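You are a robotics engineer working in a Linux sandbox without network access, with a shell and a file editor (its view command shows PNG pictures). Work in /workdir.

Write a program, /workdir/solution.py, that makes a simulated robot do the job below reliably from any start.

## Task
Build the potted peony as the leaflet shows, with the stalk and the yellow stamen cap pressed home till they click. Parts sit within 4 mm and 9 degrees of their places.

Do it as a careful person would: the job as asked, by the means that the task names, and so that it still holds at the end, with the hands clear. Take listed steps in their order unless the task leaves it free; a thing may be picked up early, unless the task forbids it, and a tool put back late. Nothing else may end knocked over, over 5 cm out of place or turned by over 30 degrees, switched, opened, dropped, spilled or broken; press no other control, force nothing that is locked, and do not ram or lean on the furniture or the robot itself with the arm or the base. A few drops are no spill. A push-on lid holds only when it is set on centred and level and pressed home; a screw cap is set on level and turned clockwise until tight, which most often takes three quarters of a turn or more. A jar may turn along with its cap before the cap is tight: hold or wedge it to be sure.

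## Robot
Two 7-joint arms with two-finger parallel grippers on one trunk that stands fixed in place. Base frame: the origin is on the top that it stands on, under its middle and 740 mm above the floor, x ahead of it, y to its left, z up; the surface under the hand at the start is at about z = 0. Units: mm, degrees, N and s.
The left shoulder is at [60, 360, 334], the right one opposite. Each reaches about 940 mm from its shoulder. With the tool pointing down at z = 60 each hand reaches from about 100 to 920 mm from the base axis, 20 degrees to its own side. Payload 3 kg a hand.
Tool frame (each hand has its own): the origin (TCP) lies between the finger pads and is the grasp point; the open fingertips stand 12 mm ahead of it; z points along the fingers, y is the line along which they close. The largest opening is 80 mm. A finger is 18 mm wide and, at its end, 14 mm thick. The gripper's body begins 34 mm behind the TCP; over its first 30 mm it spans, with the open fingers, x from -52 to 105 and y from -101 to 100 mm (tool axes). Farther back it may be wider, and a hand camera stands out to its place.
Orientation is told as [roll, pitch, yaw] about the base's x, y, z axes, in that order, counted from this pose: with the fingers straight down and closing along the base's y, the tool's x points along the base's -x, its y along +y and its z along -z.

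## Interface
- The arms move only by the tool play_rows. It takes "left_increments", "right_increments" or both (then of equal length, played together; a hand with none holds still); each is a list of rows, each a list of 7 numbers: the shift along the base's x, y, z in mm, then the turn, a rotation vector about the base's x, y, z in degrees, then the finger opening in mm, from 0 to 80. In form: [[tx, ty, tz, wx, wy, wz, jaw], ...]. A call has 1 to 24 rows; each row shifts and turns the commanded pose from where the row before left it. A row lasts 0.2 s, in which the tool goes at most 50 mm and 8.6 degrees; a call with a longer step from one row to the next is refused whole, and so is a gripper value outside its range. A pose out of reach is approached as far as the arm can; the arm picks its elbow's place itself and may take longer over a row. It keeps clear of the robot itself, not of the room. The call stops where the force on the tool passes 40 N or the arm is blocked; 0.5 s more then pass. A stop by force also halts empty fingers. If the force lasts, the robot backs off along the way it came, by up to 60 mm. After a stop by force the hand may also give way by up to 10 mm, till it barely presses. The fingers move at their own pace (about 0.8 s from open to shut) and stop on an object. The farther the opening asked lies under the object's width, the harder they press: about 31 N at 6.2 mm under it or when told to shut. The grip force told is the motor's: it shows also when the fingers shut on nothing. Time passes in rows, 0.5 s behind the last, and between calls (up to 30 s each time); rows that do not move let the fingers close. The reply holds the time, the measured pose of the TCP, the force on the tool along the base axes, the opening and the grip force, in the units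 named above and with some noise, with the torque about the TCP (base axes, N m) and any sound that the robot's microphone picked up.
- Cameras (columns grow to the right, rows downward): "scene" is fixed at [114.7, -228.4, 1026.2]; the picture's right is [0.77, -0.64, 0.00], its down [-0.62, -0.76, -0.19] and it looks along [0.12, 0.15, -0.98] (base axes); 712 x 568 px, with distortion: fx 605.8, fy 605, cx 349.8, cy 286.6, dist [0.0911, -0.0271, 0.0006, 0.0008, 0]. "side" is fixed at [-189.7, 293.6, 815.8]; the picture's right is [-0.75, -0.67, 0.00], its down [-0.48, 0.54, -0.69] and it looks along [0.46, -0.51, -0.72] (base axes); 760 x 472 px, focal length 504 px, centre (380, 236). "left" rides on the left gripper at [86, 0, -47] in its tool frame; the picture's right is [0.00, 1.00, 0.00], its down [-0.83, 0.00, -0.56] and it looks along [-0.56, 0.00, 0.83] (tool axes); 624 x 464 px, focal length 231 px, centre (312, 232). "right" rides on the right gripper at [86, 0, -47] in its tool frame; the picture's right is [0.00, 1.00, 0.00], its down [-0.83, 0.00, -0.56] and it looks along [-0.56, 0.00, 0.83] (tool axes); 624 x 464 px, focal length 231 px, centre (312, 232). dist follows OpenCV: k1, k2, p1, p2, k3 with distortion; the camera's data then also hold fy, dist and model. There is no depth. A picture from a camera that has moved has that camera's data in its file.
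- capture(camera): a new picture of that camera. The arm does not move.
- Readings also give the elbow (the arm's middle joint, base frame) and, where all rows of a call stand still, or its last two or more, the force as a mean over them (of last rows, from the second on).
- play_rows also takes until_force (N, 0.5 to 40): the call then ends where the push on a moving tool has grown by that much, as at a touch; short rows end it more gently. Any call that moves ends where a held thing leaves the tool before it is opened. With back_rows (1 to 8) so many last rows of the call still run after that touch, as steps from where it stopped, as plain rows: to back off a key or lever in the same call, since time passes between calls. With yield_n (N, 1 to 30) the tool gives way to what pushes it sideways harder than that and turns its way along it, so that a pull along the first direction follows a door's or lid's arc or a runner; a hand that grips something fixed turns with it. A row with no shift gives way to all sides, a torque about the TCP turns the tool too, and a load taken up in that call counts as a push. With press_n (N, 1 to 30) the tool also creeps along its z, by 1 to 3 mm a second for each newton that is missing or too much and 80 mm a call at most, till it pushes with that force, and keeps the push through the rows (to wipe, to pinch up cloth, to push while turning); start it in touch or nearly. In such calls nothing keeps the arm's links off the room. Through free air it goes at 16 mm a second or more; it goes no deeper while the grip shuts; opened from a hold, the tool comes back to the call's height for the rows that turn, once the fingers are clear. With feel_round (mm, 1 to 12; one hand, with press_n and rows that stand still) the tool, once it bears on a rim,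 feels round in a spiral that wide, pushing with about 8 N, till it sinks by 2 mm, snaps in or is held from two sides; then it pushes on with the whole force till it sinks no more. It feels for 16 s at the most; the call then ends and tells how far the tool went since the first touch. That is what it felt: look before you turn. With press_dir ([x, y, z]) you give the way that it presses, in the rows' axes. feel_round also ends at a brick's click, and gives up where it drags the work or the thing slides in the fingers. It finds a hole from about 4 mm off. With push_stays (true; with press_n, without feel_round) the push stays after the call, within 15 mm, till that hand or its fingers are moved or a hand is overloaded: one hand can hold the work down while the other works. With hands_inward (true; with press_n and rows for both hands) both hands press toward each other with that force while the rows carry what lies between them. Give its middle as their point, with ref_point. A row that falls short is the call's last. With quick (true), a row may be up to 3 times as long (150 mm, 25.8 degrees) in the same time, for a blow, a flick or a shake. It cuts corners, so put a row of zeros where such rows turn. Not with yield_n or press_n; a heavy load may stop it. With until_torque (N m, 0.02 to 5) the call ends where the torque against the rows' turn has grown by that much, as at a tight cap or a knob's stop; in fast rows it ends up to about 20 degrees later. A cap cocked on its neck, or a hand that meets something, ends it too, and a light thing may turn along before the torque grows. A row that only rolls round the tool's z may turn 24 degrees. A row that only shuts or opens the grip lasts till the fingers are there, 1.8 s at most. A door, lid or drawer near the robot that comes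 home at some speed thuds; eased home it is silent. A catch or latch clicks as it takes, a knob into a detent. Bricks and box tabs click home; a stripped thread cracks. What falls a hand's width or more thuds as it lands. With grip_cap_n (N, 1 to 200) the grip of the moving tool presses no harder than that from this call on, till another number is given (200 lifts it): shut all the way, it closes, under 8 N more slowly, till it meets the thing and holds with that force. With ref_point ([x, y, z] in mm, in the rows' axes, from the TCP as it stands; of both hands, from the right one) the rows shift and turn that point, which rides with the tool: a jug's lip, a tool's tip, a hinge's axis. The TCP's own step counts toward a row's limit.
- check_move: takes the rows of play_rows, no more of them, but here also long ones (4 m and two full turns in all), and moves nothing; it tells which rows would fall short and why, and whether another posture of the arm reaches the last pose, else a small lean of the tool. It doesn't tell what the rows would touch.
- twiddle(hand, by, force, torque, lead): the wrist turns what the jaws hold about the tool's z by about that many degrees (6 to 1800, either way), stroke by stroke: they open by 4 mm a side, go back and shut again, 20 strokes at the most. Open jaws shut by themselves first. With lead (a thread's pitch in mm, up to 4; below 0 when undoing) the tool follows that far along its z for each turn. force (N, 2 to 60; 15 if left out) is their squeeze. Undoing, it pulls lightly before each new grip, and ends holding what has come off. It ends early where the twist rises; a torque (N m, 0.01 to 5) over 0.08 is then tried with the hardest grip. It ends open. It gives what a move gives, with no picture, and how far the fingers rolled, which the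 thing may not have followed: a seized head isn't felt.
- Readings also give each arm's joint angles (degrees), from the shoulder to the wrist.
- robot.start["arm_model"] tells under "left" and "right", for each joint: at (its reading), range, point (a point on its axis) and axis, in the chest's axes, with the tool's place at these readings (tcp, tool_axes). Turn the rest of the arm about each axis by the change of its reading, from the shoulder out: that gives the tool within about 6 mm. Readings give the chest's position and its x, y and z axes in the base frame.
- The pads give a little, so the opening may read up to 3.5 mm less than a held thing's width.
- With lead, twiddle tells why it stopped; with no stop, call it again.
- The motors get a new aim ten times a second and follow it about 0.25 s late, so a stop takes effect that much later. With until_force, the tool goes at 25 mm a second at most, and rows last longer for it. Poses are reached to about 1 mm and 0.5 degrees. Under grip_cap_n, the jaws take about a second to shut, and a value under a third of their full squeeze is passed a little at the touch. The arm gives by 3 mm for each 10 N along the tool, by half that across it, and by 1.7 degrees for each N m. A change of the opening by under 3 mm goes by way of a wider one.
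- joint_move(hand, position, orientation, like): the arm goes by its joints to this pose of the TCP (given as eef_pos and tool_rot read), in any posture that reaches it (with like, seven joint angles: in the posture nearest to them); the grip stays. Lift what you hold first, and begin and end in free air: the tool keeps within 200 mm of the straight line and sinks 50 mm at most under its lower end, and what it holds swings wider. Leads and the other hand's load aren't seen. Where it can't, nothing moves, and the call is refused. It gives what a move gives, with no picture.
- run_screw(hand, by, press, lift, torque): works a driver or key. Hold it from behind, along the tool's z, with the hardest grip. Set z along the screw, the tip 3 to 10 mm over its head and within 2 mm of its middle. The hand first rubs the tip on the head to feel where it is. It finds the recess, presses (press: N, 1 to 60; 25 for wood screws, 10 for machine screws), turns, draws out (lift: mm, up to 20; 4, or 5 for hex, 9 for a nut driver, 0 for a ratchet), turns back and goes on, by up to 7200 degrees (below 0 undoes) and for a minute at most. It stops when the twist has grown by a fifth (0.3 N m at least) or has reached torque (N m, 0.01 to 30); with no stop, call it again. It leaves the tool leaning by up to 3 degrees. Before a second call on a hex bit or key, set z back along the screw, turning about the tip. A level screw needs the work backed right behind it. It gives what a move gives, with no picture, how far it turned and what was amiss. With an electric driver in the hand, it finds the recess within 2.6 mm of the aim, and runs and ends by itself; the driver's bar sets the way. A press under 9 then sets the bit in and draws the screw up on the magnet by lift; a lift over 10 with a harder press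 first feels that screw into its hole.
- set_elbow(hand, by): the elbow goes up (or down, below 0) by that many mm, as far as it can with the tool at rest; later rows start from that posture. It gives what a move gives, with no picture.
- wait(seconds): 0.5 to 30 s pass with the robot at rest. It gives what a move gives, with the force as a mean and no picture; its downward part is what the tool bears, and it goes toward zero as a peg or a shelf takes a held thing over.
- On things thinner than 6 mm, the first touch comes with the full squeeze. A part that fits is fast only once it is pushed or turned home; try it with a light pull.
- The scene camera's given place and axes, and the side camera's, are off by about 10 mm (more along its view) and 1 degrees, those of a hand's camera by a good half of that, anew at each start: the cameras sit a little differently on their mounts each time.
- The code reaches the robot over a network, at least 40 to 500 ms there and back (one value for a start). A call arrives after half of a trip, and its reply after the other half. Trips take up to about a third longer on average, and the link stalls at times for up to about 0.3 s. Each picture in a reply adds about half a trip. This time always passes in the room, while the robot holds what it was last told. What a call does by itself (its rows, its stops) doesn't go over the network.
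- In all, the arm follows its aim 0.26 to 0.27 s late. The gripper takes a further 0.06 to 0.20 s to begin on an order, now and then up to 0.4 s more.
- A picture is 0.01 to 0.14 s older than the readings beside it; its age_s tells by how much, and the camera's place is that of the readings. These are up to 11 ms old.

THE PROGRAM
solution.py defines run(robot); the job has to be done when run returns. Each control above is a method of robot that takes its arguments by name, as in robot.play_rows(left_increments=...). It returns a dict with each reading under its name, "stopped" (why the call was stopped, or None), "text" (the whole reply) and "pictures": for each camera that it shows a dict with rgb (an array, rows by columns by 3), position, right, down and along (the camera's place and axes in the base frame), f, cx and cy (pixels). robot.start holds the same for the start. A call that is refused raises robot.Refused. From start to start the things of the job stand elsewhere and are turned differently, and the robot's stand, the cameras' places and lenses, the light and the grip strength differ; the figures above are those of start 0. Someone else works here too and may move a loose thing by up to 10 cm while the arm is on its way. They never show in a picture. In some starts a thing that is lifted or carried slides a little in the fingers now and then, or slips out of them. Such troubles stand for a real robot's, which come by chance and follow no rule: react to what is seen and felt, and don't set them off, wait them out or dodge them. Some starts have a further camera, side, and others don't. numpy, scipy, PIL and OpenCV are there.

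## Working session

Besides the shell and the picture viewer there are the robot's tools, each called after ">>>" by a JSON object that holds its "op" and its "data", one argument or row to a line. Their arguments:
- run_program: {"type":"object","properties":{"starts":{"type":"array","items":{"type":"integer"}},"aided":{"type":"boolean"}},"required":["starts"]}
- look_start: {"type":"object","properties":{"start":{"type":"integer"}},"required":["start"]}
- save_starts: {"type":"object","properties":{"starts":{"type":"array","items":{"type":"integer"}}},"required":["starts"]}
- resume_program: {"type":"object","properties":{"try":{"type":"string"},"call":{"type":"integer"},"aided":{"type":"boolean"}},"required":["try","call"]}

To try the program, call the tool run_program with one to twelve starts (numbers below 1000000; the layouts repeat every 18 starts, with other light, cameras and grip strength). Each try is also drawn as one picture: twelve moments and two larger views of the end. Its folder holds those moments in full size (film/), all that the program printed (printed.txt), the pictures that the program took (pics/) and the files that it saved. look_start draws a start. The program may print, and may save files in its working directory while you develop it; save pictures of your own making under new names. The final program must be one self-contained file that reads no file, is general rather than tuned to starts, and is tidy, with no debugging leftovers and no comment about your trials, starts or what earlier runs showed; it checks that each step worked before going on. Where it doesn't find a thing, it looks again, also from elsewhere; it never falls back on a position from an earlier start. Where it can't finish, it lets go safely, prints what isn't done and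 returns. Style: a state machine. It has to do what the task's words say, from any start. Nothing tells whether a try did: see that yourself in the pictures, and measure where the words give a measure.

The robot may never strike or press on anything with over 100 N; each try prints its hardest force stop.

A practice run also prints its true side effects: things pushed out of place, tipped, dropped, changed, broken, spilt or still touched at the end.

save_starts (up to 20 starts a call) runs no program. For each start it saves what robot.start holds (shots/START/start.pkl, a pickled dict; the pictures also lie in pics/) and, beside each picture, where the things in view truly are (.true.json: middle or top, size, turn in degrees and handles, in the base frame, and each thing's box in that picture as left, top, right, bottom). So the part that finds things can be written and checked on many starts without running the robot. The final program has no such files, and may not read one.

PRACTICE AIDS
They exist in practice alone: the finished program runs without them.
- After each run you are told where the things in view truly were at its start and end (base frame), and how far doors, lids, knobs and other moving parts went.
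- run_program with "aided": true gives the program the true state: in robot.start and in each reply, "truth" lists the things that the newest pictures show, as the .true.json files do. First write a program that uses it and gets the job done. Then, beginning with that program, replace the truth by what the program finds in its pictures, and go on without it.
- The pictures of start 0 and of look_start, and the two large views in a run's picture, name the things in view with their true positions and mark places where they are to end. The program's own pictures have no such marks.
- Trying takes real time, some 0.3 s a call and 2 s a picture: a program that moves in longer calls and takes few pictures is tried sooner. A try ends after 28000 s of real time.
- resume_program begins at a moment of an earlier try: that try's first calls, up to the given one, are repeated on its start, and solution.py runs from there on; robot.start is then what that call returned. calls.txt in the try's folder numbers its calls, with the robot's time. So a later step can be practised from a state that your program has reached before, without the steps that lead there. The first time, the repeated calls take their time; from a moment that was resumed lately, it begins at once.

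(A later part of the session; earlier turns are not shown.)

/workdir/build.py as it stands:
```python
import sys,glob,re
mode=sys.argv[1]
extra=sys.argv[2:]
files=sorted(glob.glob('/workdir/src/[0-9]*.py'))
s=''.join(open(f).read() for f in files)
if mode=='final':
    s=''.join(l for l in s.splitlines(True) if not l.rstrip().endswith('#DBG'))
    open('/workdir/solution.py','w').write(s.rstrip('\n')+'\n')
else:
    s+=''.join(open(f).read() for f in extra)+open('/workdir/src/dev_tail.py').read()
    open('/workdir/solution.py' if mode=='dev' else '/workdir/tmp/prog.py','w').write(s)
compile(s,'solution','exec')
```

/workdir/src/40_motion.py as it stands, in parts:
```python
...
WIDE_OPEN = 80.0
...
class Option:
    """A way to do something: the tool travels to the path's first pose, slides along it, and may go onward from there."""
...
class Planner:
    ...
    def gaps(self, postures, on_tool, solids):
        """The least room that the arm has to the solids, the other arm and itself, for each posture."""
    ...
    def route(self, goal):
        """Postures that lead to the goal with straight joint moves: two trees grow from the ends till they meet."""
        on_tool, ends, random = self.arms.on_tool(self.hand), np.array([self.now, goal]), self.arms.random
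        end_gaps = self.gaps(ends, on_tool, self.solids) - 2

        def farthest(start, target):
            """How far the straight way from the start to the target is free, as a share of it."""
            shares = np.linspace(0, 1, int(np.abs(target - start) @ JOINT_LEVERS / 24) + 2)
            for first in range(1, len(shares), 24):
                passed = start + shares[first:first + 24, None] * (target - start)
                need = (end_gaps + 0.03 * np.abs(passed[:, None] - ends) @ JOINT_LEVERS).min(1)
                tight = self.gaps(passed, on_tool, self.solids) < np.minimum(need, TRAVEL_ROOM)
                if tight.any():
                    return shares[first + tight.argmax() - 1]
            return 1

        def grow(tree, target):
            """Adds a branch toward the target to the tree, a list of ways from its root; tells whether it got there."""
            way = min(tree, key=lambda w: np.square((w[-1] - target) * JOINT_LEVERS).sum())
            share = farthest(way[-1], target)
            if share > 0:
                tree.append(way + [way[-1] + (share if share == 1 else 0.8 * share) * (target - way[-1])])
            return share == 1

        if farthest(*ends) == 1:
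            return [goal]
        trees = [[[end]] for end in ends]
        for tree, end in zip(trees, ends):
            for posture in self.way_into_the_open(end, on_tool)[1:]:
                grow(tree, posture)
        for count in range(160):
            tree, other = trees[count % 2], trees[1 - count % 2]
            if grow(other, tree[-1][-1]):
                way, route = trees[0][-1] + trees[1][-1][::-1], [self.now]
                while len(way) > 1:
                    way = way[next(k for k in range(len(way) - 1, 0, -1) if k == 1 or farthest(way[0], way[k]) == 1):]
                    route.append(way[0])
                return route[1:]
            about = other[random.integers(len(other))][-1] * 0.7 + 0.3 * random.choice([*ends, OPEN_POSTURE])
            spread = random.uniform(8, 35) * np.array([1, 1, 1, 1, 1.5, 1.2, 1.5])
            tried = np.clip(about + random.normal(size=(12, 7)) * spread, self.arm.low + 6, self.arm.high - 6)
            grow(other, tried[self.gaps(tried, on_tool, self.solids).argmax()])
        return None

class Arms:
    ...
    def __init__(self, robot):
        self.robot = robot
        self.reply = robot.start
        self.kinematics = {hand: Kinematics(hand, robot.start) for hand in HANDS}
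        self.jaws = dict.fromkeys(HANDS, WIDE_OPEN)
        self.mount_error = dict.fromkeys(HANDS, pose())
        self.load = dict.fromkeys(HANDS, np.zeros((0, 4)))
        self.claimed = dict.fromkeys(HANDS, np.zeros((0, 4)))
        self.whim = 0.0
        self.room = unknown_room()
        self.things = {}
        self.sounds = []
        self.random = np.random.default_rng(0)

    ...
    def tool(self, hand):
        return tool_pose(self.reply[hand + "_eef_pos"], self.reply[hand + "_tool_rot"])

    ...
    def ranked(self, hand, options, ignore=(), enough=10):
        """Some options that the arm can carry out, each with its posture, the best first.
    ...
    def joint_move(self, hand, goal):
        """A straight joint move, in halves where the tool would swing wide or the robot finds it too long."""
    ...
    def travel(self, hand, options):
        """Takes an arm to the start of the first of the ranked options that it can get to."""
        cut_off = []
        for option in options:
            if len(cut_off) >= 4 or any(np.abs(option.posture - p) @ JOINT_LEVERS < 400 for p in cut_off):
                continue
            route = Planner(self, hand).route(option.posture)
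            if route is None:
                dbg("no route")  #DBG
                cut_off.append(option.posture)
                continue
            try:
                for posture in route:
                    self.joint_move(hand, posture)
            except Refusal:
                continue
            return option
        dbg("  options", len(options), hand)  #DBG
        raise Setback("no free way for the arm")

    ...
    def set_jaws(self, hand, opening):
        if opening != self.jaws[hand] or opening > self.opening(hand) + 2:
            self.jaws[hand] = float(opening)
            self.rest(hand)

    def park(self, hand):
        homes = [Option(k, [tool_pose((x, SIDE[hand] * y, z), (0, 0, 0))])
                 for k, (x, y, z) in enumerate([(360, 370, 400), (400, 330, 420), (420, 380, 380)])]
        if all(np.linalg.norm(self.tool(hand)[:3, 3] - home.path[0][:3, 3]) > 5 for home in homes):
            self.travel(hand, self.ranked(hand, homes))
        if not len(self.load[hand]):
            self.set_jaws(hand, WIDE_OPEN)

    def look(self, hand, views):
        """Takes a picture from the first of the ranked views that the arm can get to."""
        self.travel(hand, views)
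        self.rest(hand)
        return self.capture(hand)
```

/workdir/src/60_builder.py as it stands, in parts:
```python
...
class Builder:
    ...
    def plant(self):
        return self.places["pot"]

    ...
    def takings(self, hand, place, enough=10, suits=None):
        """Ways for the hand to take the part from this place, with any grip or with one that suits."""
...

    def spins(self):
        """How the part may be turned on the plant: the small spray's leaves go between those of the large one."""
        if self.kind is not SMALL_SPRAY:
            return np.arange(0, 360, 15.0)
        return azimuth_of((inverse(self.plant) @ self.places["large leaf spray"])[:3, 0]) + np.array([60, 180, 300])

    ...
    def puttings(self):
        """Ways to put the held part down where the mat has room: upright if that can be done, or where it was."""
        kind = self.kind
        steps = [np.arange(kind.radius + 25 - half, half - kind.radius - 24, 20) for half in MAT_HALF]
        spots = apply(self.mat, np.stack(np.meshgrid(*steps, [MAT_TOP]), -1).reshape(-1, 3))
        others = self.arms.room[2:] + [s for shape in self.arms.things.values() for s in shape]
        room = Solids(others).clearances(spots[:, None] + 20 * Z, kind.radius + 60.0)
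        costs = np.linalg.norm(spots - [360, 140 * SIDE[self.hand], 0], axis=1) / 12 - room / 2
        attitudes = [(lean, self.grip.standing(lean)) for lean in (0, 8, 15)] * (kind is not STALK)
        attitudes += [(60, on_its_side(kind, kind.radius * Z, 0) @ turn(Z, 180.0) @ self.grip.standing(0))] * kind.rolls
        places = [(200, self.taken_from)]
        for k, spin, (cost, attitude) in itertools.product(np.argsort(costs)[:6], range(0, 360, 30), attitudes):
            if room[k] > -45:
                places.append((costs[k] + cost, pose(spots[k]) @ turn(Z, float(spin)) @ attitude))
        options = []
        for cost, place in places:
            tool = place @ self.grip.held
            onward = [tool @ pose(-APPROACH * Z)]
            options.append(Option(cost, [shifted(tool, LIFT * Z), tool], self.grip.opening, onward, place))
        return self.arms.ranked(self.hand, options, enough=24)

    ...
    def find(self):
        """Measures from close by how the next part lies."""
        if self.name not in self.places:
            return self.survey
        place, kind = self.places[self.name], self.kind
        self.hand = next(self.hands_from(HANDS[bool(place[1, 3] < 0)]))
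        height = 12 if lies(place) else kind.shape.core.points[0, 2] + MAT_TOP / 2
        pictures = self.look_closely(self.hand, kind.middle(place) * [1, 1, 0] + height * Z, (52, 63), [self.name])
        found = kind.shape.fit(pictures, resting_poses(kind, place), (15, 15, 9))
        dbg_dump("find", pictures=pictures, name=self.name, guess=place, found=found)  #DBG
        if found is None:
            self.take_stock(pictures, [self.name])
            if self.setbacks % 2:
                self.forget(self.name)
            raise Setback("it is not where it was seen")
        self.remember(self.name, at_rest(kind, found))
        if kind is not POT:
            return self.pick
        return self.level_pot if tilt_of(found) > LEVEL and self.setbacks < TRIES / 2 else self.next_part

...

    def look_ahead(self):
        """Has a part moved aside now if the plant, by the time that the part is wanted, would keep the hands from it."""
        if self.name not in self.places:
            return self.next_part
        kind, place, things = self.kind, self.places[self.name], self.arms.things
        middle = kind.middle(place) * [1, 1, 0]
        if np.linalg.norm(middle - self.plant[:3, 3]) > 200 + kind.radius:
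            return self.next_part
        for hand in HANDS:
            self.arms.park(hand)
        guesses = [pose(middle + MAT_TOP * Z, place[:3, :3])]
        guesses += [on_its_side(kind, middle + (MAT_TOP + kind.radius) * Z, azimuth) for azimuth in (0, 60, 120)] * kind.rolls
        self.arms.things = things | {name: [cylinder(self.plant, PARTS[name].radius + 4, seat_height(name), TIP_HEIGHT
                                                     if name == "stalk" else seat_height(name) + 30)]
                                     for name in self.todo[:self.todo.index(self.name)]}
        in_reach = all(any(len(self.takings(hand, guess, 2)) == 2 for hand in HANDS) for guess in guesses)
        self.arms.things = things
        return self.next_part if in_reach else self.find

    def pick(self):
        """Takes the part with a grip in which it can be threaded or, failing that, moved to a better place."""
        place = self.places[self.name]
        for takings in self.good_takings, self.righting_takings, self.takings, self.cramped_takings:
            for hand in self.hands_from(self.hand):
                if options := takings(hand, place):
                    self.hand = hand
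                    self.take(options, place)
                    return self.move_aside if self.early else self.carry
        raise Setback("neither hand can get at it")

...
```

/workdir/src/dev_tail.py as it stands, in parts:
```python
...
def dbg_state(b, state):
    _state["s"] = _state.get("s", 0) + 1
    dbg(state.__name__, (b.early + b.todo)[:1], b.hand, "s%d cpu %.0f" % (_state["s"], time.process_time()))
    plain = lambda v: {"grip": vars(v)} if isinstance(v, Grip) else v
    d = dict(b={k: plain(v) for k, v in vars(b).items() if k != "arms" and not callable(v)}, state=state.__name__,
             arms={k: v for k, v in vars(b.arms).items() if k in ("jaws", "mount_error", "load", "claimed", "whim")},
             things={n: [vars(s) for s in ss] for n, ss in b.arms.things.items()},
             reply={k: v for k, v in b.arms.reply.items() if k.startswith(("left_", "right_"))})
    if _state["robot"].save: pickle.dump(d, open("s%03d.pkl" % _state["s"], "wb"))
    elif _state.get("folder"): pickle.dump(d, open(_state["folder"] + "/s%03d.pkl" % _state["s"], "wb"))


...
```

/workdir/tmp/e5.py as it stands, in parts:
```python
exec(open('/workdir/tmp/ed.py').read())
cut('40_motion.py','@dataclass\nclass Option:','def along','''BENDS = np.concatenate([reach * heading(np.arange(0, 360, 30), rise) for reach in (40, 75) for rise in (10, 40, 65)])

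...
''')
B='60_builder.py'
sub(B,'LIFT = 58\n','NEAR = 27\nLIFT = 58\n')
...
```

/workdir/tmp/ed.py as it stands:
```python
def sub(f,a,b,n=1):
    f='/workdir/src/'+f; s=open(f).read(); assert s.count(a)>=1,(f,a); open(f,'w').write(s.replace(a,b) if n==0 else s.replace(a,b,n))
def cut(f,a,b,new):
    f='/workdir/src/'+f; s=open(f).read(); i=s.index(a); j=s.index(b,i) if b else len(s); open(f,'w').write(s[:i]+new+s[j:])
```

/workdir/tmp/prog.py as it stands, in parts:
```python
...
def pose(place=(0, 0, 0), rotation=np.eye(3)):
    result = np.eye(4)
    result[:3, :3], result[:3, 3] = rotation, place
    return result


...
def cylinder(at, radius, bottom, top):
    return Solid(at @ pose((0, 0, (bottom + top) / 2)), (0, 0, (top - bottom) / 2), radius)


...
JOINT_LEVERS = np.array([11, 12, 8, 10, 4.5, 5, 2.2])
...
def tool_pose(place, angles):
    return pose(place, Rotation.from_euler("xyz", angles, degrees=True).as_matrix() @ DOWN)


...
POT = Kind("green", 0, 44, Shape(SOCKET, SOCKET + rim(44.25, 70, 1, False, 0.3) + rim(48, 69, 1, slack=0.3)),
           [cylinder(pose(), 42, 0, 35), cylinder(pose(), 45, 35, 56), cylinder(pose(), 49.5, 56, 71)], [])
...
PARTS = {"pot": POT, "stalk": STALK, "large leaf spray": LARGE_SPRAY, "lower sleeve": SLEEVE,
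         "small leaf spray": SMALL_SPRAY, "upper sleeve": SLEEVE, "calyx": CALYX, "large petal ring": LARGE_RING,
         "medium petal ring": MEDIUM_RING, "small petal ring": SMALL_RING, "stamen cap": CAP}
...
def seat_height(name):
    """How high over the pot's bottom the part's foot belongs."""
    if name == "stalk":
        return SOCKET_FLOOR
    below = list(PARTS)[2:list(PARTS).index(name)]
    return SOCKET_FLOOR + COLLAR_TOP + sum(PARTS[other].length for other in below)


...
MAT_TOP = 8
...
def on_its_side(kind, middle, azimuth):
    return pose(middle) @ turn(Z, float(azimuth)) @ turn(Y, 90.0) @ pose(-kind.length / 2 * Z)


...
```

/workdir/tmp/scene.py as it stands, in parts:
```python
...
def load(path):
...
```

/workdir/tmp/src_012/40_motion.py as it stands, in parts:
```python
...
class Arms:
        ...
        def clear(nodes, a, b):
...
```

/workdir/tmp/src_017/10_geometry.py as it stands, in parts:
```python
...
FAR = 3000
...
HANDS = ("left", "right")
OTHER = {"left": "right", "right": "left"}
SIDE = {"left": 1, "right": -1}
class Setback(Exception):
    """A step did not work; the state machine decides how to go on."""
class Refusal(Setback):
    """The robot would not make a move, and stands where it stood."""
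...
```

```bash
cd /workdir; cat src/10_geometry.py src/20_arm.py
```

```text
"""Builds the potted peony of the leaflet.

Lengths are in mm and angles in degrees; a pose is a 4 x 4 matrix in the base frame. The pose of a part has its
origin in the middle of the part's foot and its z along the part's bore, upward in the finished plant.
"""
import itertools
from dataclasses import dataclass, replace
from functools import cached_property

import cv2
import numpy as np
from scipy.interpolate import CubicSpline
from scipy.optimize import least_squares
from scipy.spatial.distance import cdist
from scipy.spatial.transform import Rotation

X, Y, Z = np.eye(3)
FAR = 3000
PLENTY = 45
HANDS = ("left", "right")
OTHER = {"left": "right", "right": "left"}
SIDE = {"left": 1, "right": -1}


class Setback(Exception):
    """A step did not work; the state machine decides how to go on."""


class Refusal(Setback):
    """The robot would not make a move, and stands where it stood."""


# ---------------------------------------------------------------------------------------------------- geometry

def unit(v):
    return np.asarray(v, float) / np.linalg.norm(v, axis=-1, keepdims=True)


def angle_between(a, b):
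    return np.degrees(np.arccos(np.clip(np.sum(unit(a) * unit(b), -1), -1, 1)))


def heading(azimuth, elevation=0.0):
    a, e = np.broadcast_arrays(np.radians(azimuth), np.radians(elevation))
    return np.stack([np.cos(a) * np.cos(e), np.sin(a) * np.cos(e), np.sin(e)], -1)


def azimuth_of(v):
    return np.degrees(np.arctan2(v[1], v[0]))


def pose(place=(0, 0, 0), rotation=np.eye(3)):
    result = np.eye(4)
    result[:3, :3], result[:3, 3] = rotation, place
    return result


def turn(axis, degrees):
    """The rotation about an axis through the origin, for one angle or an array of them."""
    x, y, z = unit(axis)
    k = np.array([[0, -z, y], [z, 0, -x], [-y, x, 0]])
    a = np.radians(degrees)[..., None, None]
    result = np.zeros(np.shape(degrees) + (4, 4)) + np.eye(4)
    result[..., :3, :3] += np.sin(a) * k + (1 - np.cos(a)) * (k @ k)
    return result


def inverse(p):
    return pose(-p[:3, :3].T @ p[:3, 3], p[:3, :3].T)


def apply(p, points):
    return np.asarray(points, float) @ p[:3, :3].T + p[:3, 3]


def shifted(p, by):
    return pose(p[:3, 3] + by, p[:3, :3])


def with_axis(p, axis):
    """The pose turned the shortest way, about its origin, so that its z lies along the axis."""
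    across = np.cross(p[:3, 2], unit(axis))
    if np.linalg.norm(across) < 1e-9:
        across = p[:3, 0]
    return pose(p[:3, 3], turn(across, angle_between(p[:3, 2], axis))[:3, :3] @ p[:3, :3])


def difference(a, b):
    """The shift and the rotation vector that lead from pose a to pose b."""
    return b[:3, 3] - a[:3, 3], Rotation.from_matrix(b[:3, :3] @ a[:3, :3].T).as_rotvec(degrees=True)


def between(a, b, share):
    shift, twist = difference(a, b)
    return pose(a[:3, 3] + share * shift, Rotation.from_rotvec(share * twist, degrees=True).as_matrix() @ a[:3, :3])


def circle(radius, z, count):
    return heading(np.arange(count) * 360 / count) * radius + z * Z


def balls(start, end, count, radius):
    """A row of spheres, each given as x, y, z and radius."""
    return np.c_[np.linspace(start, end, count), np.full(count, float(radius))]


def moved_balls(p, spheres):
    return np.c_[apply(p, spheres[:, :3]), spheres[:, 3]]


@dataclass
class Solid:
    """A box with rounded upright edges; with no width and depth, a cylinder."""
    at: np.ndarray
    half: tuple
    radius: float = 0.0


class Solids:
    """A number of solids, laid out for measuring against all of them at once."""

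    def __init__(self, solids):
        self.at = np.reshape([s.at for s in solids], (-1, 4, 4))
        self.half, self.radius = np.reshape([s.half for s in solids], (-1, 3)), np.array([s.radius for s in solids])
        span = np.einsum("sij,sj->si", np.abs(self.at[:, :3, :3]), self.half + self.radius[:, None] * (X + Y)) + PLENTY
        self.low, self.high = self.at[:, :3, 3] - span, self.at[:, :3, 3] + span

    def clearances(self, centres, radii):
        """The least room, up to PLENTY, between the solids and each row of spheres."""
        points, sizes = centres.reshape(-1, 3), np.broadcast_to(radii, centres.shape[:-1]).ravel()
        near = np.ones((len(self.at), len(points)), bool)
        for axis, low, high in zip(points.T, self.low.T, self.high.T):
            near &= (axis + sizes > low[:, None]) & (axis - sizes < high[:, None])
        s, p = np.nonzero(near)
        x, y, z = (np.abs(np.einsum("nij,ni->nj", self.at[s, :3, :3], points[p] - self.at[s, :3, 3])) - self.half[s]).T
        flat = np.hypot(np.maximum(x, 0), np.maximum(y, 0)) + np.minimum(np.maximum(x, y), 0) - self.radius[s]
        apart = np.hypot(np.maximum(flat, 0), np.maximum(z, 0)) + np.minimum(np.maximum(flat, z), 0)
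        room = np.full(len(points), float(PLENTY))
        np.minimum.at(room, p, apart - sizes[p])
        return room.reshape(centres.shape[:-1]).min(-1)


def sphere_clearances(spheres, centres, radii):
    """The least room, up to PLENTY, between these spheres and each row of others."""
    points, sizes = centres.reshape(-1, 3), np.broadcast_to(radii, centres.shape[:-1]).reshape(-1, 1)
    low, high = spheres[:, :3] - spheres[:, 3:] - PLENTY, spheres[:, :3] + spheres[:, 3:] + PLENTY
    met = ((high > (points - sizes).min(0)) & (low < (points + sizes).max(0))).all(1)
    room = np.full(len(points), float(PLENTY))
    if met.any():
        near = ((points + sizes > low[met].min(0)) & (points - sizes < high[met].max(0))).all(1)
        room[near] = (cdist(points[near], spheres[met, :3]) - spheres[met, 3]).min(1) - sizes[near, 0]
    return np.minimum(room.reshape(centres.shape[:-1]).min(-1), PLENTY)


def box(at, low, high):
    low, high = np.array(low, float), np.array(high, float)
    return Solid(at @ pose((low + high) / 2), tuple((high - low) / 2))


def cylinder(at, radius, bottom, top):
    return Solid(at @ pose((0, 0, (bottom + top) / 2)), (0, 0, (top - bottom) / 2), radius)


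# ---------------------------------------------------------------------------------------------------- the arm's shape

DOWN = np.diag([-1.0, 1.0, -1.0])
FINGERTIP = 12.5
LINKS = [(0, 333, 0), (0, 0, -90), (0, 316, 90), (82.5, 0, 90), (-82.5, 384, -90), (0, 0, 90), (88, 0, 90)]
FLANGE_TO_TOOL = pose((0, 0, 207)) @ turn(Z, 135.0)
JOINT_SIGNS = {"left": (-1, 1, -1, -1, -1, -1, -1), "right": (1, 1, 1, -1, 1, -1, 1)}
JOINT_ZEROS = np.array([0, 0, 0, 0, 0, 180, 45.0])
JOINT_LEVERS = np.array([11, 12, 8, 10, 4.5, 5, 2.2])
LINK_BALLS = [
    np.r_[balls((-12, 0, 10), (-75, 0, 10), 2, 100), balls((0, 0, 110), (0, 0, 110), 1, 70)],
    np.r_[balls((0, -75, 0), (0, -25, 0), 2, 66), balls((0, -10, -90), (0, 0, -160), 2, 66)],
    np.r_[balls((0, 0, 75), (0, 0, 25), 2, 66), balls((0, -90, 15), (0, -170, 0), 3, 66)],
    np.r_[balls((0, 0, -100), (20, 10, -55), 2, 64), balls((82, 55, 0), (82, 15, 0), 2, 64)],
    np.r_[balls((0, 0, 55), (0, 0, 15), 2, 64), balls((-82, 100, 0), (-60, 55, 10), 2, 64)],
    np.r_[balls((0, 0, -225), (0, 25, -185), 2, 62), balls((0, 65, -145), (0, 85, -55), 4, 44),
          balls((0, 78, 0), (0, 35, 0), 2, 58)],
    np.r_[balls((0, 0, 5), (45, 5, 5), 2, 55), balls((88, 35, 0), (88, -15, 0), 3, 54)],
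    np.r_[balls((0, 0, 78), (0, 0, 78), 1, 52), balls((-52, -52, 80), (52, 52, 80), 5, 32)],
]
LINK_MIRRORS = [(1, -1, 1, 1), (1, -1, 1, 1), (1, 1, -1, 1), (1, -1, 1, 1), (1, 1, -1, 1), (1, -1, 1, 1),
                (1, 1, -1, 1), (1, 1, 1, 1)]
PALM_BALLS = np.r_[
    balls((0, -70, -67), (0, 70, -67), 7, 33), balls((0, -72, -96), (0, 72, -96), 5, 35),
    balls((11, -89, -45), (11, 89, -45), 9, 12), balls((-11, -89, -45), (-11, 89, -45), 9, 12),
    balls((0, -88, -62), (0, -88, -110), 3, 19), balls((0, 88, -62), (0, 88, -110), 3, 19),
    balls((-41, -11, -54), (-41, -11, -76), 2, 14), balls((-41, 11, -54), (-41, 11, -76), 2, 14)]
CAMERA_BALLS = np.r_[balls((95, -8, -64), (95, 8, -64), 2, 21.5), balls((74, 0, -77), (44, 0, -94), 3, 12)]
WRIST_BALLS = balls((0, 0, -130), (0, 0, -205), 2, 50)
FINGER_BALLS = np.r_[
    balls((-7, 2, FINGERTIP - 2), (7, 2, FINGERTIP - 2), 2, 2),
    balls((-7, 12, FINGERTIP - 2), (7, 12, FINGERTIP - 2), 2, 2),
    balls((0, 7, 3), (0, 8, -6), 2, 8.5), balls((0, 14, -17), (0, 17, -28), 2, 11)]


def hand_balls(opening):
    finger = FINGER_BALLS + [0, opening / 2, 0, 0]
    return np.r_[PALM_BALLS, CAMERA_BALLS, finger, finger * [1, -1, 1, 1]]


def tool_pose(place, angles):
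    return pose(place, Rotation.from_euler("xyz", angles, degrees=True).as_matrix() @ DOWN)


def tool_angles(p):
    r = p[:3, :3] @ DOWN
    pitch = np.arctan2(-r[2, 0], np.hypot(r[0, 0], r[1, 0]))
    yaw = np.arctan2(r[1, 0], r[0, 0])
    rest = turn(Z, -np.degrees(yaw))[:3, :3] @ r
    return np.degrees([np.arctan2(-rest[1, 2], rest[1, 1]), pitch, yaw])


class Kinematics:
    """One arm's joints: where its links are, and which postures reach a pose."""

    def __init__(self, hand, start):
        model = start["arm_model"][hand]
        self.signs = np.array(JOINT_SIGNS[hand])
        self.low, self.high = np.array(model["range"], float).T
        self.shoulder = np.add(model["point"][0], start["chest position"])
        self.foot = pose(self.shoulder - LINKS[0][1] * Z)
        self.link_balls = [b * (mirror if hand == "left" else 1) for b, mirror in zip(LINK_BALLS, LINK_MIRRORS)]
        self.mounts = np.array([turn(X, float(twist)) @ pose((length, 0, height)) for length, height, twist in LINKS])

    def frames(self, postures):
        """The poses of the foot, the seven links and the tool, for each posture."""
        turns = self.mounts @ turn(Z, np.atleast_2d(postures) * self.signs + JOINT_ZEROS)
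        chain = [np.broadcast_to(self.foot, (len(turns), 4, 4))]
        for joint in range(7):
            chain.append(chain[-1] @ turns[:, joint])
        return np.stack(chain + [chain[-1] @ FLANGE_TO_TOOL], 1)

    def tool(self, posture):
        return self.frames(posture)[0, -1]

    def slack(self, postures):
        """How far the joint nearest to its limit is from it."""
        return np.minimum(postures - self.low, self.high - postures).min(-1)

    def solutions(self, tool):
        """All postures that reach the tool pose, for a row of angles of the last joint."""
        def rz(a):
            return turn(Z, np.degrees(a))[..., :3, :3]

        quarter = np.array([X, -Z, Y])
        offset, upper, fore, wrist = LINKS[3][0], LINKS[2][1], LINKS[4][1], LINKS[6][0]
        flange = tool @ inverse(FLANGE_TO_TOOL)
        q7 = np.radians(np.arange(-160, 161, 4.0))
        r6 = flange[:3, :3] @ rz(-q7) @ quarter.T
        reach = self.shoulder - flange[:3, 3] + wrist * r6[:, :, 0]
        a, b = np.hypot(offset, upper), np.hypot(offset, fore)
        bend = (a * a + b * b - (reach ** 2).sum(1)) / (2 * a * b)
        q4 = np.arccos(np.clip(bend, -1, 1)) - np.pi - np.arctan(offset / upper) - np.arctan(offset / fore)
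        ux = offset - offset * np.cos(q4) - upper * np.sin(q4)
        uy = offset * np.sin(q4) - upper * np.cos(q4) - fore
        seen = np.einsum("nij,ni->nj", r6, reach)
        sine = seen[:, 2] / ux
        possible = (np.abs(bend) < 1) & (np.abs(sine) < 1)
        found = []
        for q5 in np.arcsin(np.clip(sine, -1, 1)), np.pi - np.arcsin(np.clip(sine, -1, 1)):
            q6 = np.arctan2(uy, ux * np.cos(q5)) - np.arctan2(seen[:, 1], seen[:, 0])
            r3 = r6 @ rz(-q6) @ quarter.T @ rz(-q5) @ quarter @ rz(-q4) @ quarter.T
            q1, q2 = np.arctan2(r3[:, 1, 2], r3[:, 0, 2]), np.arccos(np.clip(r3[:, 2, 2], -1, 1))
            q3 = np.arctan2(r3[:, 2, 1], -r3[:, 2, 0])
            for shoulder in (q1, q2, q3), (q1 + np.pi, -q2, q3 + np.pi):
                found.append(np.stack([*shoulder, q4, q5, q6, q7], 1)[possible])
        middle = (self.low + self.high) / 2
        postures = ((np.degrees(np.concatenate(found)) - JOINT_ZEROS) * self.signs - middle + 180) % 360 - 180 + middle
        return postures[self.slack(postures) > 3]

    def follow(self, posture, tools):
        """The postures that the arm passes when the tool goes through the poses, or None where it cannot."""
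        passed = [posture]
        for tool in tools:
            for _ in range(7):
                frames = self.frames(posture)[0]
                miss = np.concatenate(difference(frames[-1], tool))
                if np.abs(miss).max() < 0.1:
                    break
                axes = frames[1:8, :3, 2] * self.signs[:, None]
                rates = np.c_[np.radians(np.cross(axes, frames[-1, :3, 3] - frames[1:8, :3, 3])), axes]
                willing = rates * np.clip(np.minimum(posture - self.low, self.high - posture) / 20, 0.05, 1)[:, None]
                posture = posture + willing @ np.linalg.solve(rates.T @ willing + 1e-3 * np.eye(6), miss)
            if np.abs(miss).max() > 0.1 or self.slack(posture) < 3 or np.linalg.norm(posture - passed[-1]) > 25:
                return None
            passed.append(posture)
        return np.array(passed[1:])

    def body(self, postures, on_tool):
        """Centres and radii of the spheres of the arm and of what rides on its tool, and the link of each."""
        frames, groups = self.frames(postures), self.link_balls + [on_tool]
        centres = [g[:, :3] @ frames[:, k, :3, :3].transpose(0, 2, 1) + frames[:, k, None, :3, 3]
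                   for k, g in enumerate(groups)]
        links = np.repeat(np.arange(len(groups)), [len(g) for g in groups])
        return np.concatenate(centres, 1), np.concatenate(groups)[:, 3], links
```

```bash
cd /workdir; cat > tmp/e6.py <<'EOF'
exec(open('/workdir/tmp/ed.py').read())
f='40_motion.py'
sub(f,'''        """Postures that lead to the goal with straight joint moves: two trees grow from the ends till they meet."""
        on_tool, ends, random = self.arms.on_tool(self.hand), np.array([self.now, goal]), self.arms.random
        end_gaps = self.gaps(ends, on_tool, self.solids) - 2
''','''        """Postures that lead to the goal with straight joint moves: two trees grow from the ends till they meet."""
        on_tool, ends, random = self.arms.on_tool(self.hand), [self.now, goal], self.arms.random
        trail = self.arms.trail[self.hand][::-1]
        narrows = np.array(ends + trail)
        least = np.maximum(self.gaps(narrows, on_tool, self.solids) - 2, [-FAR] * 2 + [4] * len(trail))
''')
sub(f,'need = (end_gaps + 0.03 * np.abs(passed[:, None] - ends) @ JOINT_LEVERS).min(1)','need = (least + 0.03 * np.abs(passed[:, None] - narrows) @ JOINT_LEVERS).min(1)')
sub(f,'''        def grow(tree, target):
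            """Adds a branch toward the target to the tree, a list of ways from its root; tells whether it got there."""
            way = min(tree, key=lambda w: np.square((w[-1] - target) * JOINT_LEVERS).sum())
''','''        def grow(tree, target, way=None):
            """Adds a branch toward the target to the tree, a list of ways from its root; tells whether it got there."""
            way = way or min(tree, key=lambda w: np.square((w[-1] - target) * JOINT_LEVERS).sum())
''')
sub(f,'''        for count in range(160):
            tree, other = trees[count % 2], trees[1 - count % 2]
''','''        for count in range(160):
            tree, other = trees[count % 2], trees[1 - count % 2]
            if count == 30:
                tree.append([self.now])
                all(grow(tree, posture, tree[-1]) for posture in trail)
''')
sub(f,'''        self.whim = 0.0
''','''        self.trail = {hand: [] for hand in HANDS}
        self.whim = 0.0
''')
sub(f,'''            try:
                for posture in route:
                    self.joint_move(hand, posture)
''','''            try:
                for posture in route:
                    self.trail[hand].append(self.posture(hand))
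                    self.joint_move(hand, posture)
''')
sub(f,'''        raise Setback("no free way for the arm")''','''        raise Refusal("no free way for the arm")''')
cut(f,'    def park(self, hand):','    def look(self, hand, views):','''    def go_home(self, hand):
        homes = [Option(k, [tool_pose((x, SIDE[hand] * y, z), (0, 0, 0))])
                 for k, (x, y, z) in enumerate([(360, 370, 400), (400, 330, 420), (420, 380, 380)])]
        if all(np.linalg.norm(self.tool(hand)[:3, 3] - home.path[0][:3, 3]) > 5 for home in homes):
            self.travel(hand, self.ranked(hand, homes))
        self.trail[hand].clear()
        if not len(self.load[hand]):
            self.set_jaws(hand, WIDE_OPEN)

    def park(self, hand):
        """Takes the arm out of the way; where the other one bars its way, that one goes first."""
        try:
            self.go_home(hand)
        except Refusal:
            self.go_home(OTHER[hand])
            self.go_home(hand)

''')
sub('10_geometry.py','''    """The robot would not make a move, and stands where it stood."""''','''    """A move was not made, for want of a free way or because the robot would not make it."""''')
sub('dev_tail.py','"claimed", "whim")','"claimed", "whim", "trail")')
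EOF
python3 tmp/e6.py; python3 build.py lib; export OMP_NUM_THREADS=1
(python3 tmp/fake2.py q 1 0 3 10 12 15 2 7 9 > tmp/fa.txt 2>&1 &) ; (python3 tmp/fake2.py q 4 6 11 14 16 5 8 13 17 > tmp/fb.txt 2>&1 &); sleep 560; cat tmp/fa.txt tmp/fb.txt
```

```text
== start 1 pot [254.  36.]
   moved early lower sleeve [218. -42.] -> [262. -78.] 
   moved early small petal ring [96. 10.] -> [263. 163.] 
   moved early stamen cap [338.  51.] -> [383.  43.] 
fake: rows fell short [  83.    8.  -33.  165. -131.   -5.   10.]
    The peony is built. ['finish'] s109
   calls 636 cpu 73 noroute 0 depths [29, 35, 35, 35, 35, 35, 35, 25, 18, 7] lean [12, 42, 12, 0, 0, 0, 12, 0, 5, 31, 26, 0, 12]
== start 0 pot [ 264. -161.]
   moved early lower sleeve [ 365. -173.] -> [382. -98.] 
   moved  stamen cap [169. 138.] -> [343. 143.] 
    The peony is built. ['finish'] s107
   calls 593 cpu 132 noroute 4 depths [29, 35, 35, 35, 35, 35, 35, 25, 18, 7] lean [12, 0, 0, 12, 0, 24, 0, 31, 26, 12, 29, 0]
== start 3 pot [311. 105.]
   moved early upper sleeve [272. 194.] -> [432.  92.] 
    The peony is built. ['finish'] s103
   calls 559 cpu 73 noroute 0 depths [29, 35, 35, 35, 35, 35, 35, 25, 18, 7] lean [12, 0, 0, 0, 0, 0, 0, 31, 26, 0, 12]
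== start 10 pot [201.16   7.  ]
   moved early stamen cap [312.  18.] -> [373.  -7.] 
    The peony is built. ['finish'] s105
   calls 583 cpu 75 noroute 0 depths [29, 35, 35, 35, 35, 35, 35, 25, 18, 5] lean [12, 0, 0, 35, 0, 0, 0, 31, 26, 0, 21]
== start 12 pot [265. -97.]
   moved early small petal ring [ 216. -233.] -> [ 354. -118.] 
    The peony is built. ['finish'] s103
   calls 552 cpu 87 noroute 0 depths [29, 35, 35, 35, 35, 35, 35, 25, 18, 7] lean [9, 0, 0, 0, 0, 12, 0, 31, 26, 35, 0]
== start 4 pot [314.  43.]
   moved early stamen cap [346. -73.] -> [403. -37.] 
    lower sleeve: no free way for the arm ['carry'] s41
    small petal ring: no free way for the arm ['pick'] s90
    The peony is built. ['finish'] s108
   calls 578 cpu 80 noroute 4 depths [29, 35, 35, 35, 35, 35, 35, 25, 18, 7] lean [0, 0, 0, 21, 0, 0, 0, 31, 26, 0, 12]
== start 6 pot [448.  93.]
   moved early lower sleeve [443. 184.] -> [252. -68.] 
   moved  stamen cap [ 601. -142.] -> [ 353. -107.] 
    The peony is built. ['finish'] s107
   calls 574 cpu 58 noroute 0 depths [29, 35, 35, 35, 35, 35, 35, 25, 18, 7] lean [12, 0, 0, 0, 0, 0, 0, 31, 26, 0, 26, 0]
== start 11 pot [329.  -6.]
   moved early upper sleeve [ 353. -117.] -> [ 332. -128.] 
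    The peony is built. ['finish'] s103
   calls 558 cpu 72 noroute 0 depths [29, 35, 35, 35, 35, 35, 35, 25, 18, 7] lean [0, 0, 0, 12, 0, 0, 12, 31, 26, 0, 0]
== start 14 pot [294.  33.]
   moved early stamen cap [295. -64.] -> [313. -97.] 
    The peony is built. ['finish'] s103
   calls 546 cpu 73 noroute 0 depths [29, 35, 35, 35, 35, 35, 35, 25, 18, 7] lean [12, 0, 0, 0, 0, 0, 0, 31, 26, 0, 0]
== start 16 pot [377.  -3.]
   moved early upper sleeve [292.  71.] -> [262.  72.] 
    The peony is built. ['finish'] s103
   calls 571 cpu 97 noroute 2 depths [29, 35, 35, 35, 35, 35, 35, 25, 18, 7] lean [0, 0, 0, 12, 0, 0, 12, 31, 26, 0, 0]
== start 5 pot [446.  -9.]
   moved early lower sleeve [298. -20.] -> [335. -58.] 
   moved early upper sleeve [344.  54.] -> [335. 142.] 
    The peony is built. ['finish'] s106
   calls 570 cpu 84 noroute 0 depths [29, 35, 35, 35, 35, 35, 35, 25, 18, 7] lean [0, 0, 0, 0, 0, 0, 0, 0, 31, 26, 0, 12]
```

```bash
cd /workdir; cat > tmp/e7.py <<'EOF'
exec(open('/workdir/tmp/ed.py').read())
f='60_builder.py'
cut(f,'    def look_ahead(self):','    def pick(self):','''    def look_ahead(self):
        """Has a part looked at now if the plant, by the time that the part is wanted, may keep the hands from it."""
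        if self.name not in self.places:
            return self.next_part
        kind, place = self.kind, self.places[self.name]
        middle = kind.middle(place) * [1, 1, 0] + MAT_TOP * Z
        guesses = [pose(middle, place[:3, :3])]
        guesses += [on_its_side(kind, middle + kind.radius * Z, azimuth) for azimuth in (0, 60, 120)] * kind.rolls
        return self.next_part if self.stays_in_reach(guesses) else self.find

''')
sub(f,'''    def spins(self):''','''    def stays_in_reach(self, places):
        """Whether the part could be taken from each of these places when the plant has grown up to it."""
        if np.linalg.norm(self.kind.middle(places[0]) - self.plant[:3, 3]) > 200 + self.kind.radius:
            return True
        for hand in HANDS:
            self.arms.park(hand)
        things = self.arms.things
        self.arms.things = things | {name: [cylinder(self.plant, PARTS[name].radius + 4, seat_height(name),
                                                     seat_height(name) + max(PARTS[name].length, 30))]
                                     for name in self.todo[:self.todo.index(self.name)]}
        in_reach = all(any(len(self.takings(hand, place, 2)) == 2 for hand in HANDS) for place in places)
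        self.arms.things = things
        return in_reach

    def spins(self):''')
sub(f,'''        if kind is not POT:
            return self.pick
''','''        if kind is not POT:
            return self.next_part if self.early and self.stays_in_reach([self.places[self.name]]) else self.pick
''')
sub(f,'''        costs = np.linalg.norm(spots - [360, 140 * SIDE[self.hand], 0], axis=1) / 12 - room / 2
''','''        shade = np.maximum(0, 180 + kind.radius - np.linalg.norm(spots - self.plant[:3, 3], axis=1))
        costs = np.linalg.norm(spots - [360, 140 * SIDE[self.hand], 0], axis=1) / 12 - room / 2 + shade / 2
''')
EOF
python3 tmp/e7.py; python3 build.py lib; export OMP_NUM_THREADS=1; sleep 100; tail -n 22 tmp/fa.txt; tail -n 12 tmp/fb.txt; pgrep -f fake2
```

```text
== start 3 pot [311. 105.]
   moved early upper sleeve [272. 194.] -> [432.  92.] 
    The peony is built. ['finish'] s103
   calls 559 cpu 73 noroute 0 depths [29, 35, 35, 35, 35, 35, 35, 25, 18, 7] lean [12, 0, 0, 0, 0, 0, 0, 31, 26, 0, 12]
== start 10 pot [201.16   7.  ]
   moved early stamen cap [312.  18.] -> [373.  -7.] 
    The peony is built. ['finish'] s105
   calls 583 cpu 75 noroute 0 depths [29, 35, 35, 35, 35, 35, 35, 25, 18, 5] lean [12, 0, 0, 35, 0, 0, 0, 31, 26, 0, 21]
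== start 12 pot [265. -97.]
   moved early small petal ring [ 216. -233.] -> [ 354. -118.] 
    The peony is built. ['finish'] s103
   calls 552 cpu 87 noroute 0 depths [29, 35, 35, 35, 35, 35, 35, 25, 18, 7] lean [9, 0, 0, 0, 0, 12, 0, 31, 26, 35, 0]
== start 15 pot [297. -67.]
   moved early stamen cap [211. -41.] -> [408. -16.] lies
   moved  stamen cap [408. -16.] -> [ 333. -227.] 
    The peony is built. ['finish'] s107
   calls 567 cpu 104 noroute 0 depths [29, 35, 35, 35, 35, 35, 35, 25, 18, 7] lean [24, 0, 0, 0, 3, 0, 0, 31, 26, 12, 29, 0]
== start 2 pot [345.   0.]
   moved early lower sleeve [ 333. -109.] -> [ 272. -148.] 
   moved early calyx [459.  57.] -> [452.  12.] 
    The peony is built. ['finish'] s106
   calls 603 cpu 105 noroute 1 depths [29, 35, 35, 35, 35, 35, 35, 25, 18, 7] lean [0, 0, 0, 0, 0, 0, 0, 21, 31, 12, 0, 0]
   calls 571 cpu 97 noroute 2 depths [29, 35, 35, 35, 35, 35, 35, 25, 18, 7] lean [0, 0, 0, 12, 0, 0, 12, 31, 26, 0, 0]
== start 5 pot [446.  -9.]
   moved early lower sleeve [298. -20.] -> [335. -58.] 
   moved early upper sleeve [344.  54.] -> [335. 142.] 
    The peony is built. ['finish'] s106
   calls 570 cpu 84 noroute 0 depths [29, 35, 35, 35, 35, 35, 35, 25, 18, 7] lean [0, 0, 0, 0, 0, 0, 0, 0, 31, 26, 0, 12]
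== start 8 pot [377. -30.]
    The peony is built. ['finish'] s100
   calls 525 cpu 84 noroute 0 depths [29, 35, 35, 35, 35, 35, 35, 25, 18, 7] lean [0, 0, 0, 0, 0, 0, 31, 26, 0, 0]
== start 13 pot [ 433. -122.]
    The peony is built. ['finish'] s100
   calls 539 cpu 79 noroute 0 depths [29, 35, 35, 35, 35, 35, 35, 25, 18, 7] lean [0, 0, 21, 0, 12, 0, 31, 26, 0, 0]
5111
5113
```

```bash
cd /workdir; pkill -f fake2; export OMP_NUM_THREADS=1; (python3 tmp/fake2.py q 2 16 > tmp/fa.txt 2>&1 &) ; python3 tmp/fake2.py q 5 15 > tmp/fb.txt 2>&1; sleep 20; cat tmp/fa.txt tmp/fb.txt; python3 build.py dev; cp -r src tmp/src_018; free -m
```

```text
== start 2 pot [345.   0.]
   moved early calyx [459.  57.] -> [292. 212.] 
    The peony is built. ['finish'] s104
   calls 587 cpu 96 noroute 1 depths [29, 35, 35, 35, 35, 35, 25, 25, 18, 7] lean [0, 0, 0, 12, 12, 0, 0, 31, 12, 0, 0]
== start 16 pot [377.  -3.]
    The peony is built. ['finish'] s101
   calls 554 cpu 94 noroute 0 depths [29, 35, 35, 35, 35, 35, 35, 25, 18, 7] lean [0, 0, 12, 0, 12, 12, 31, 26, 0, 0]
== start 5 pot [446.  -9.]
    The peony is built. ['finish'] s102
   calls 541 cpu 73 noroute 0 depths [29, 35, 35, 35, 35, 35, 35, 25, 18, 7] lean [0, 0, 0, 0, 12, 0, 31, 26, 0, 12]
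== start 15 pot [297. -67.]
   moved early stamen cap [211. -41.] -> [ 378. -238.] lies
   moved  stamen cap [ 378. -238.] -> [ 253. -247.] 
    The peony is built. ['finish'] s107
   calls 576 cpu 97 noroute 0 depths [29, 35, 35, 35, 35, 35, 35, 25, 18, 7] lean [24, 0, 0, 0, 3, 0, 0, 31, 26, 12, 24, 0]
               total        used        free      shared  buff/cache   available
Mem:            3987         342        3470          13         398        3645
Swap:              0           0           0
```

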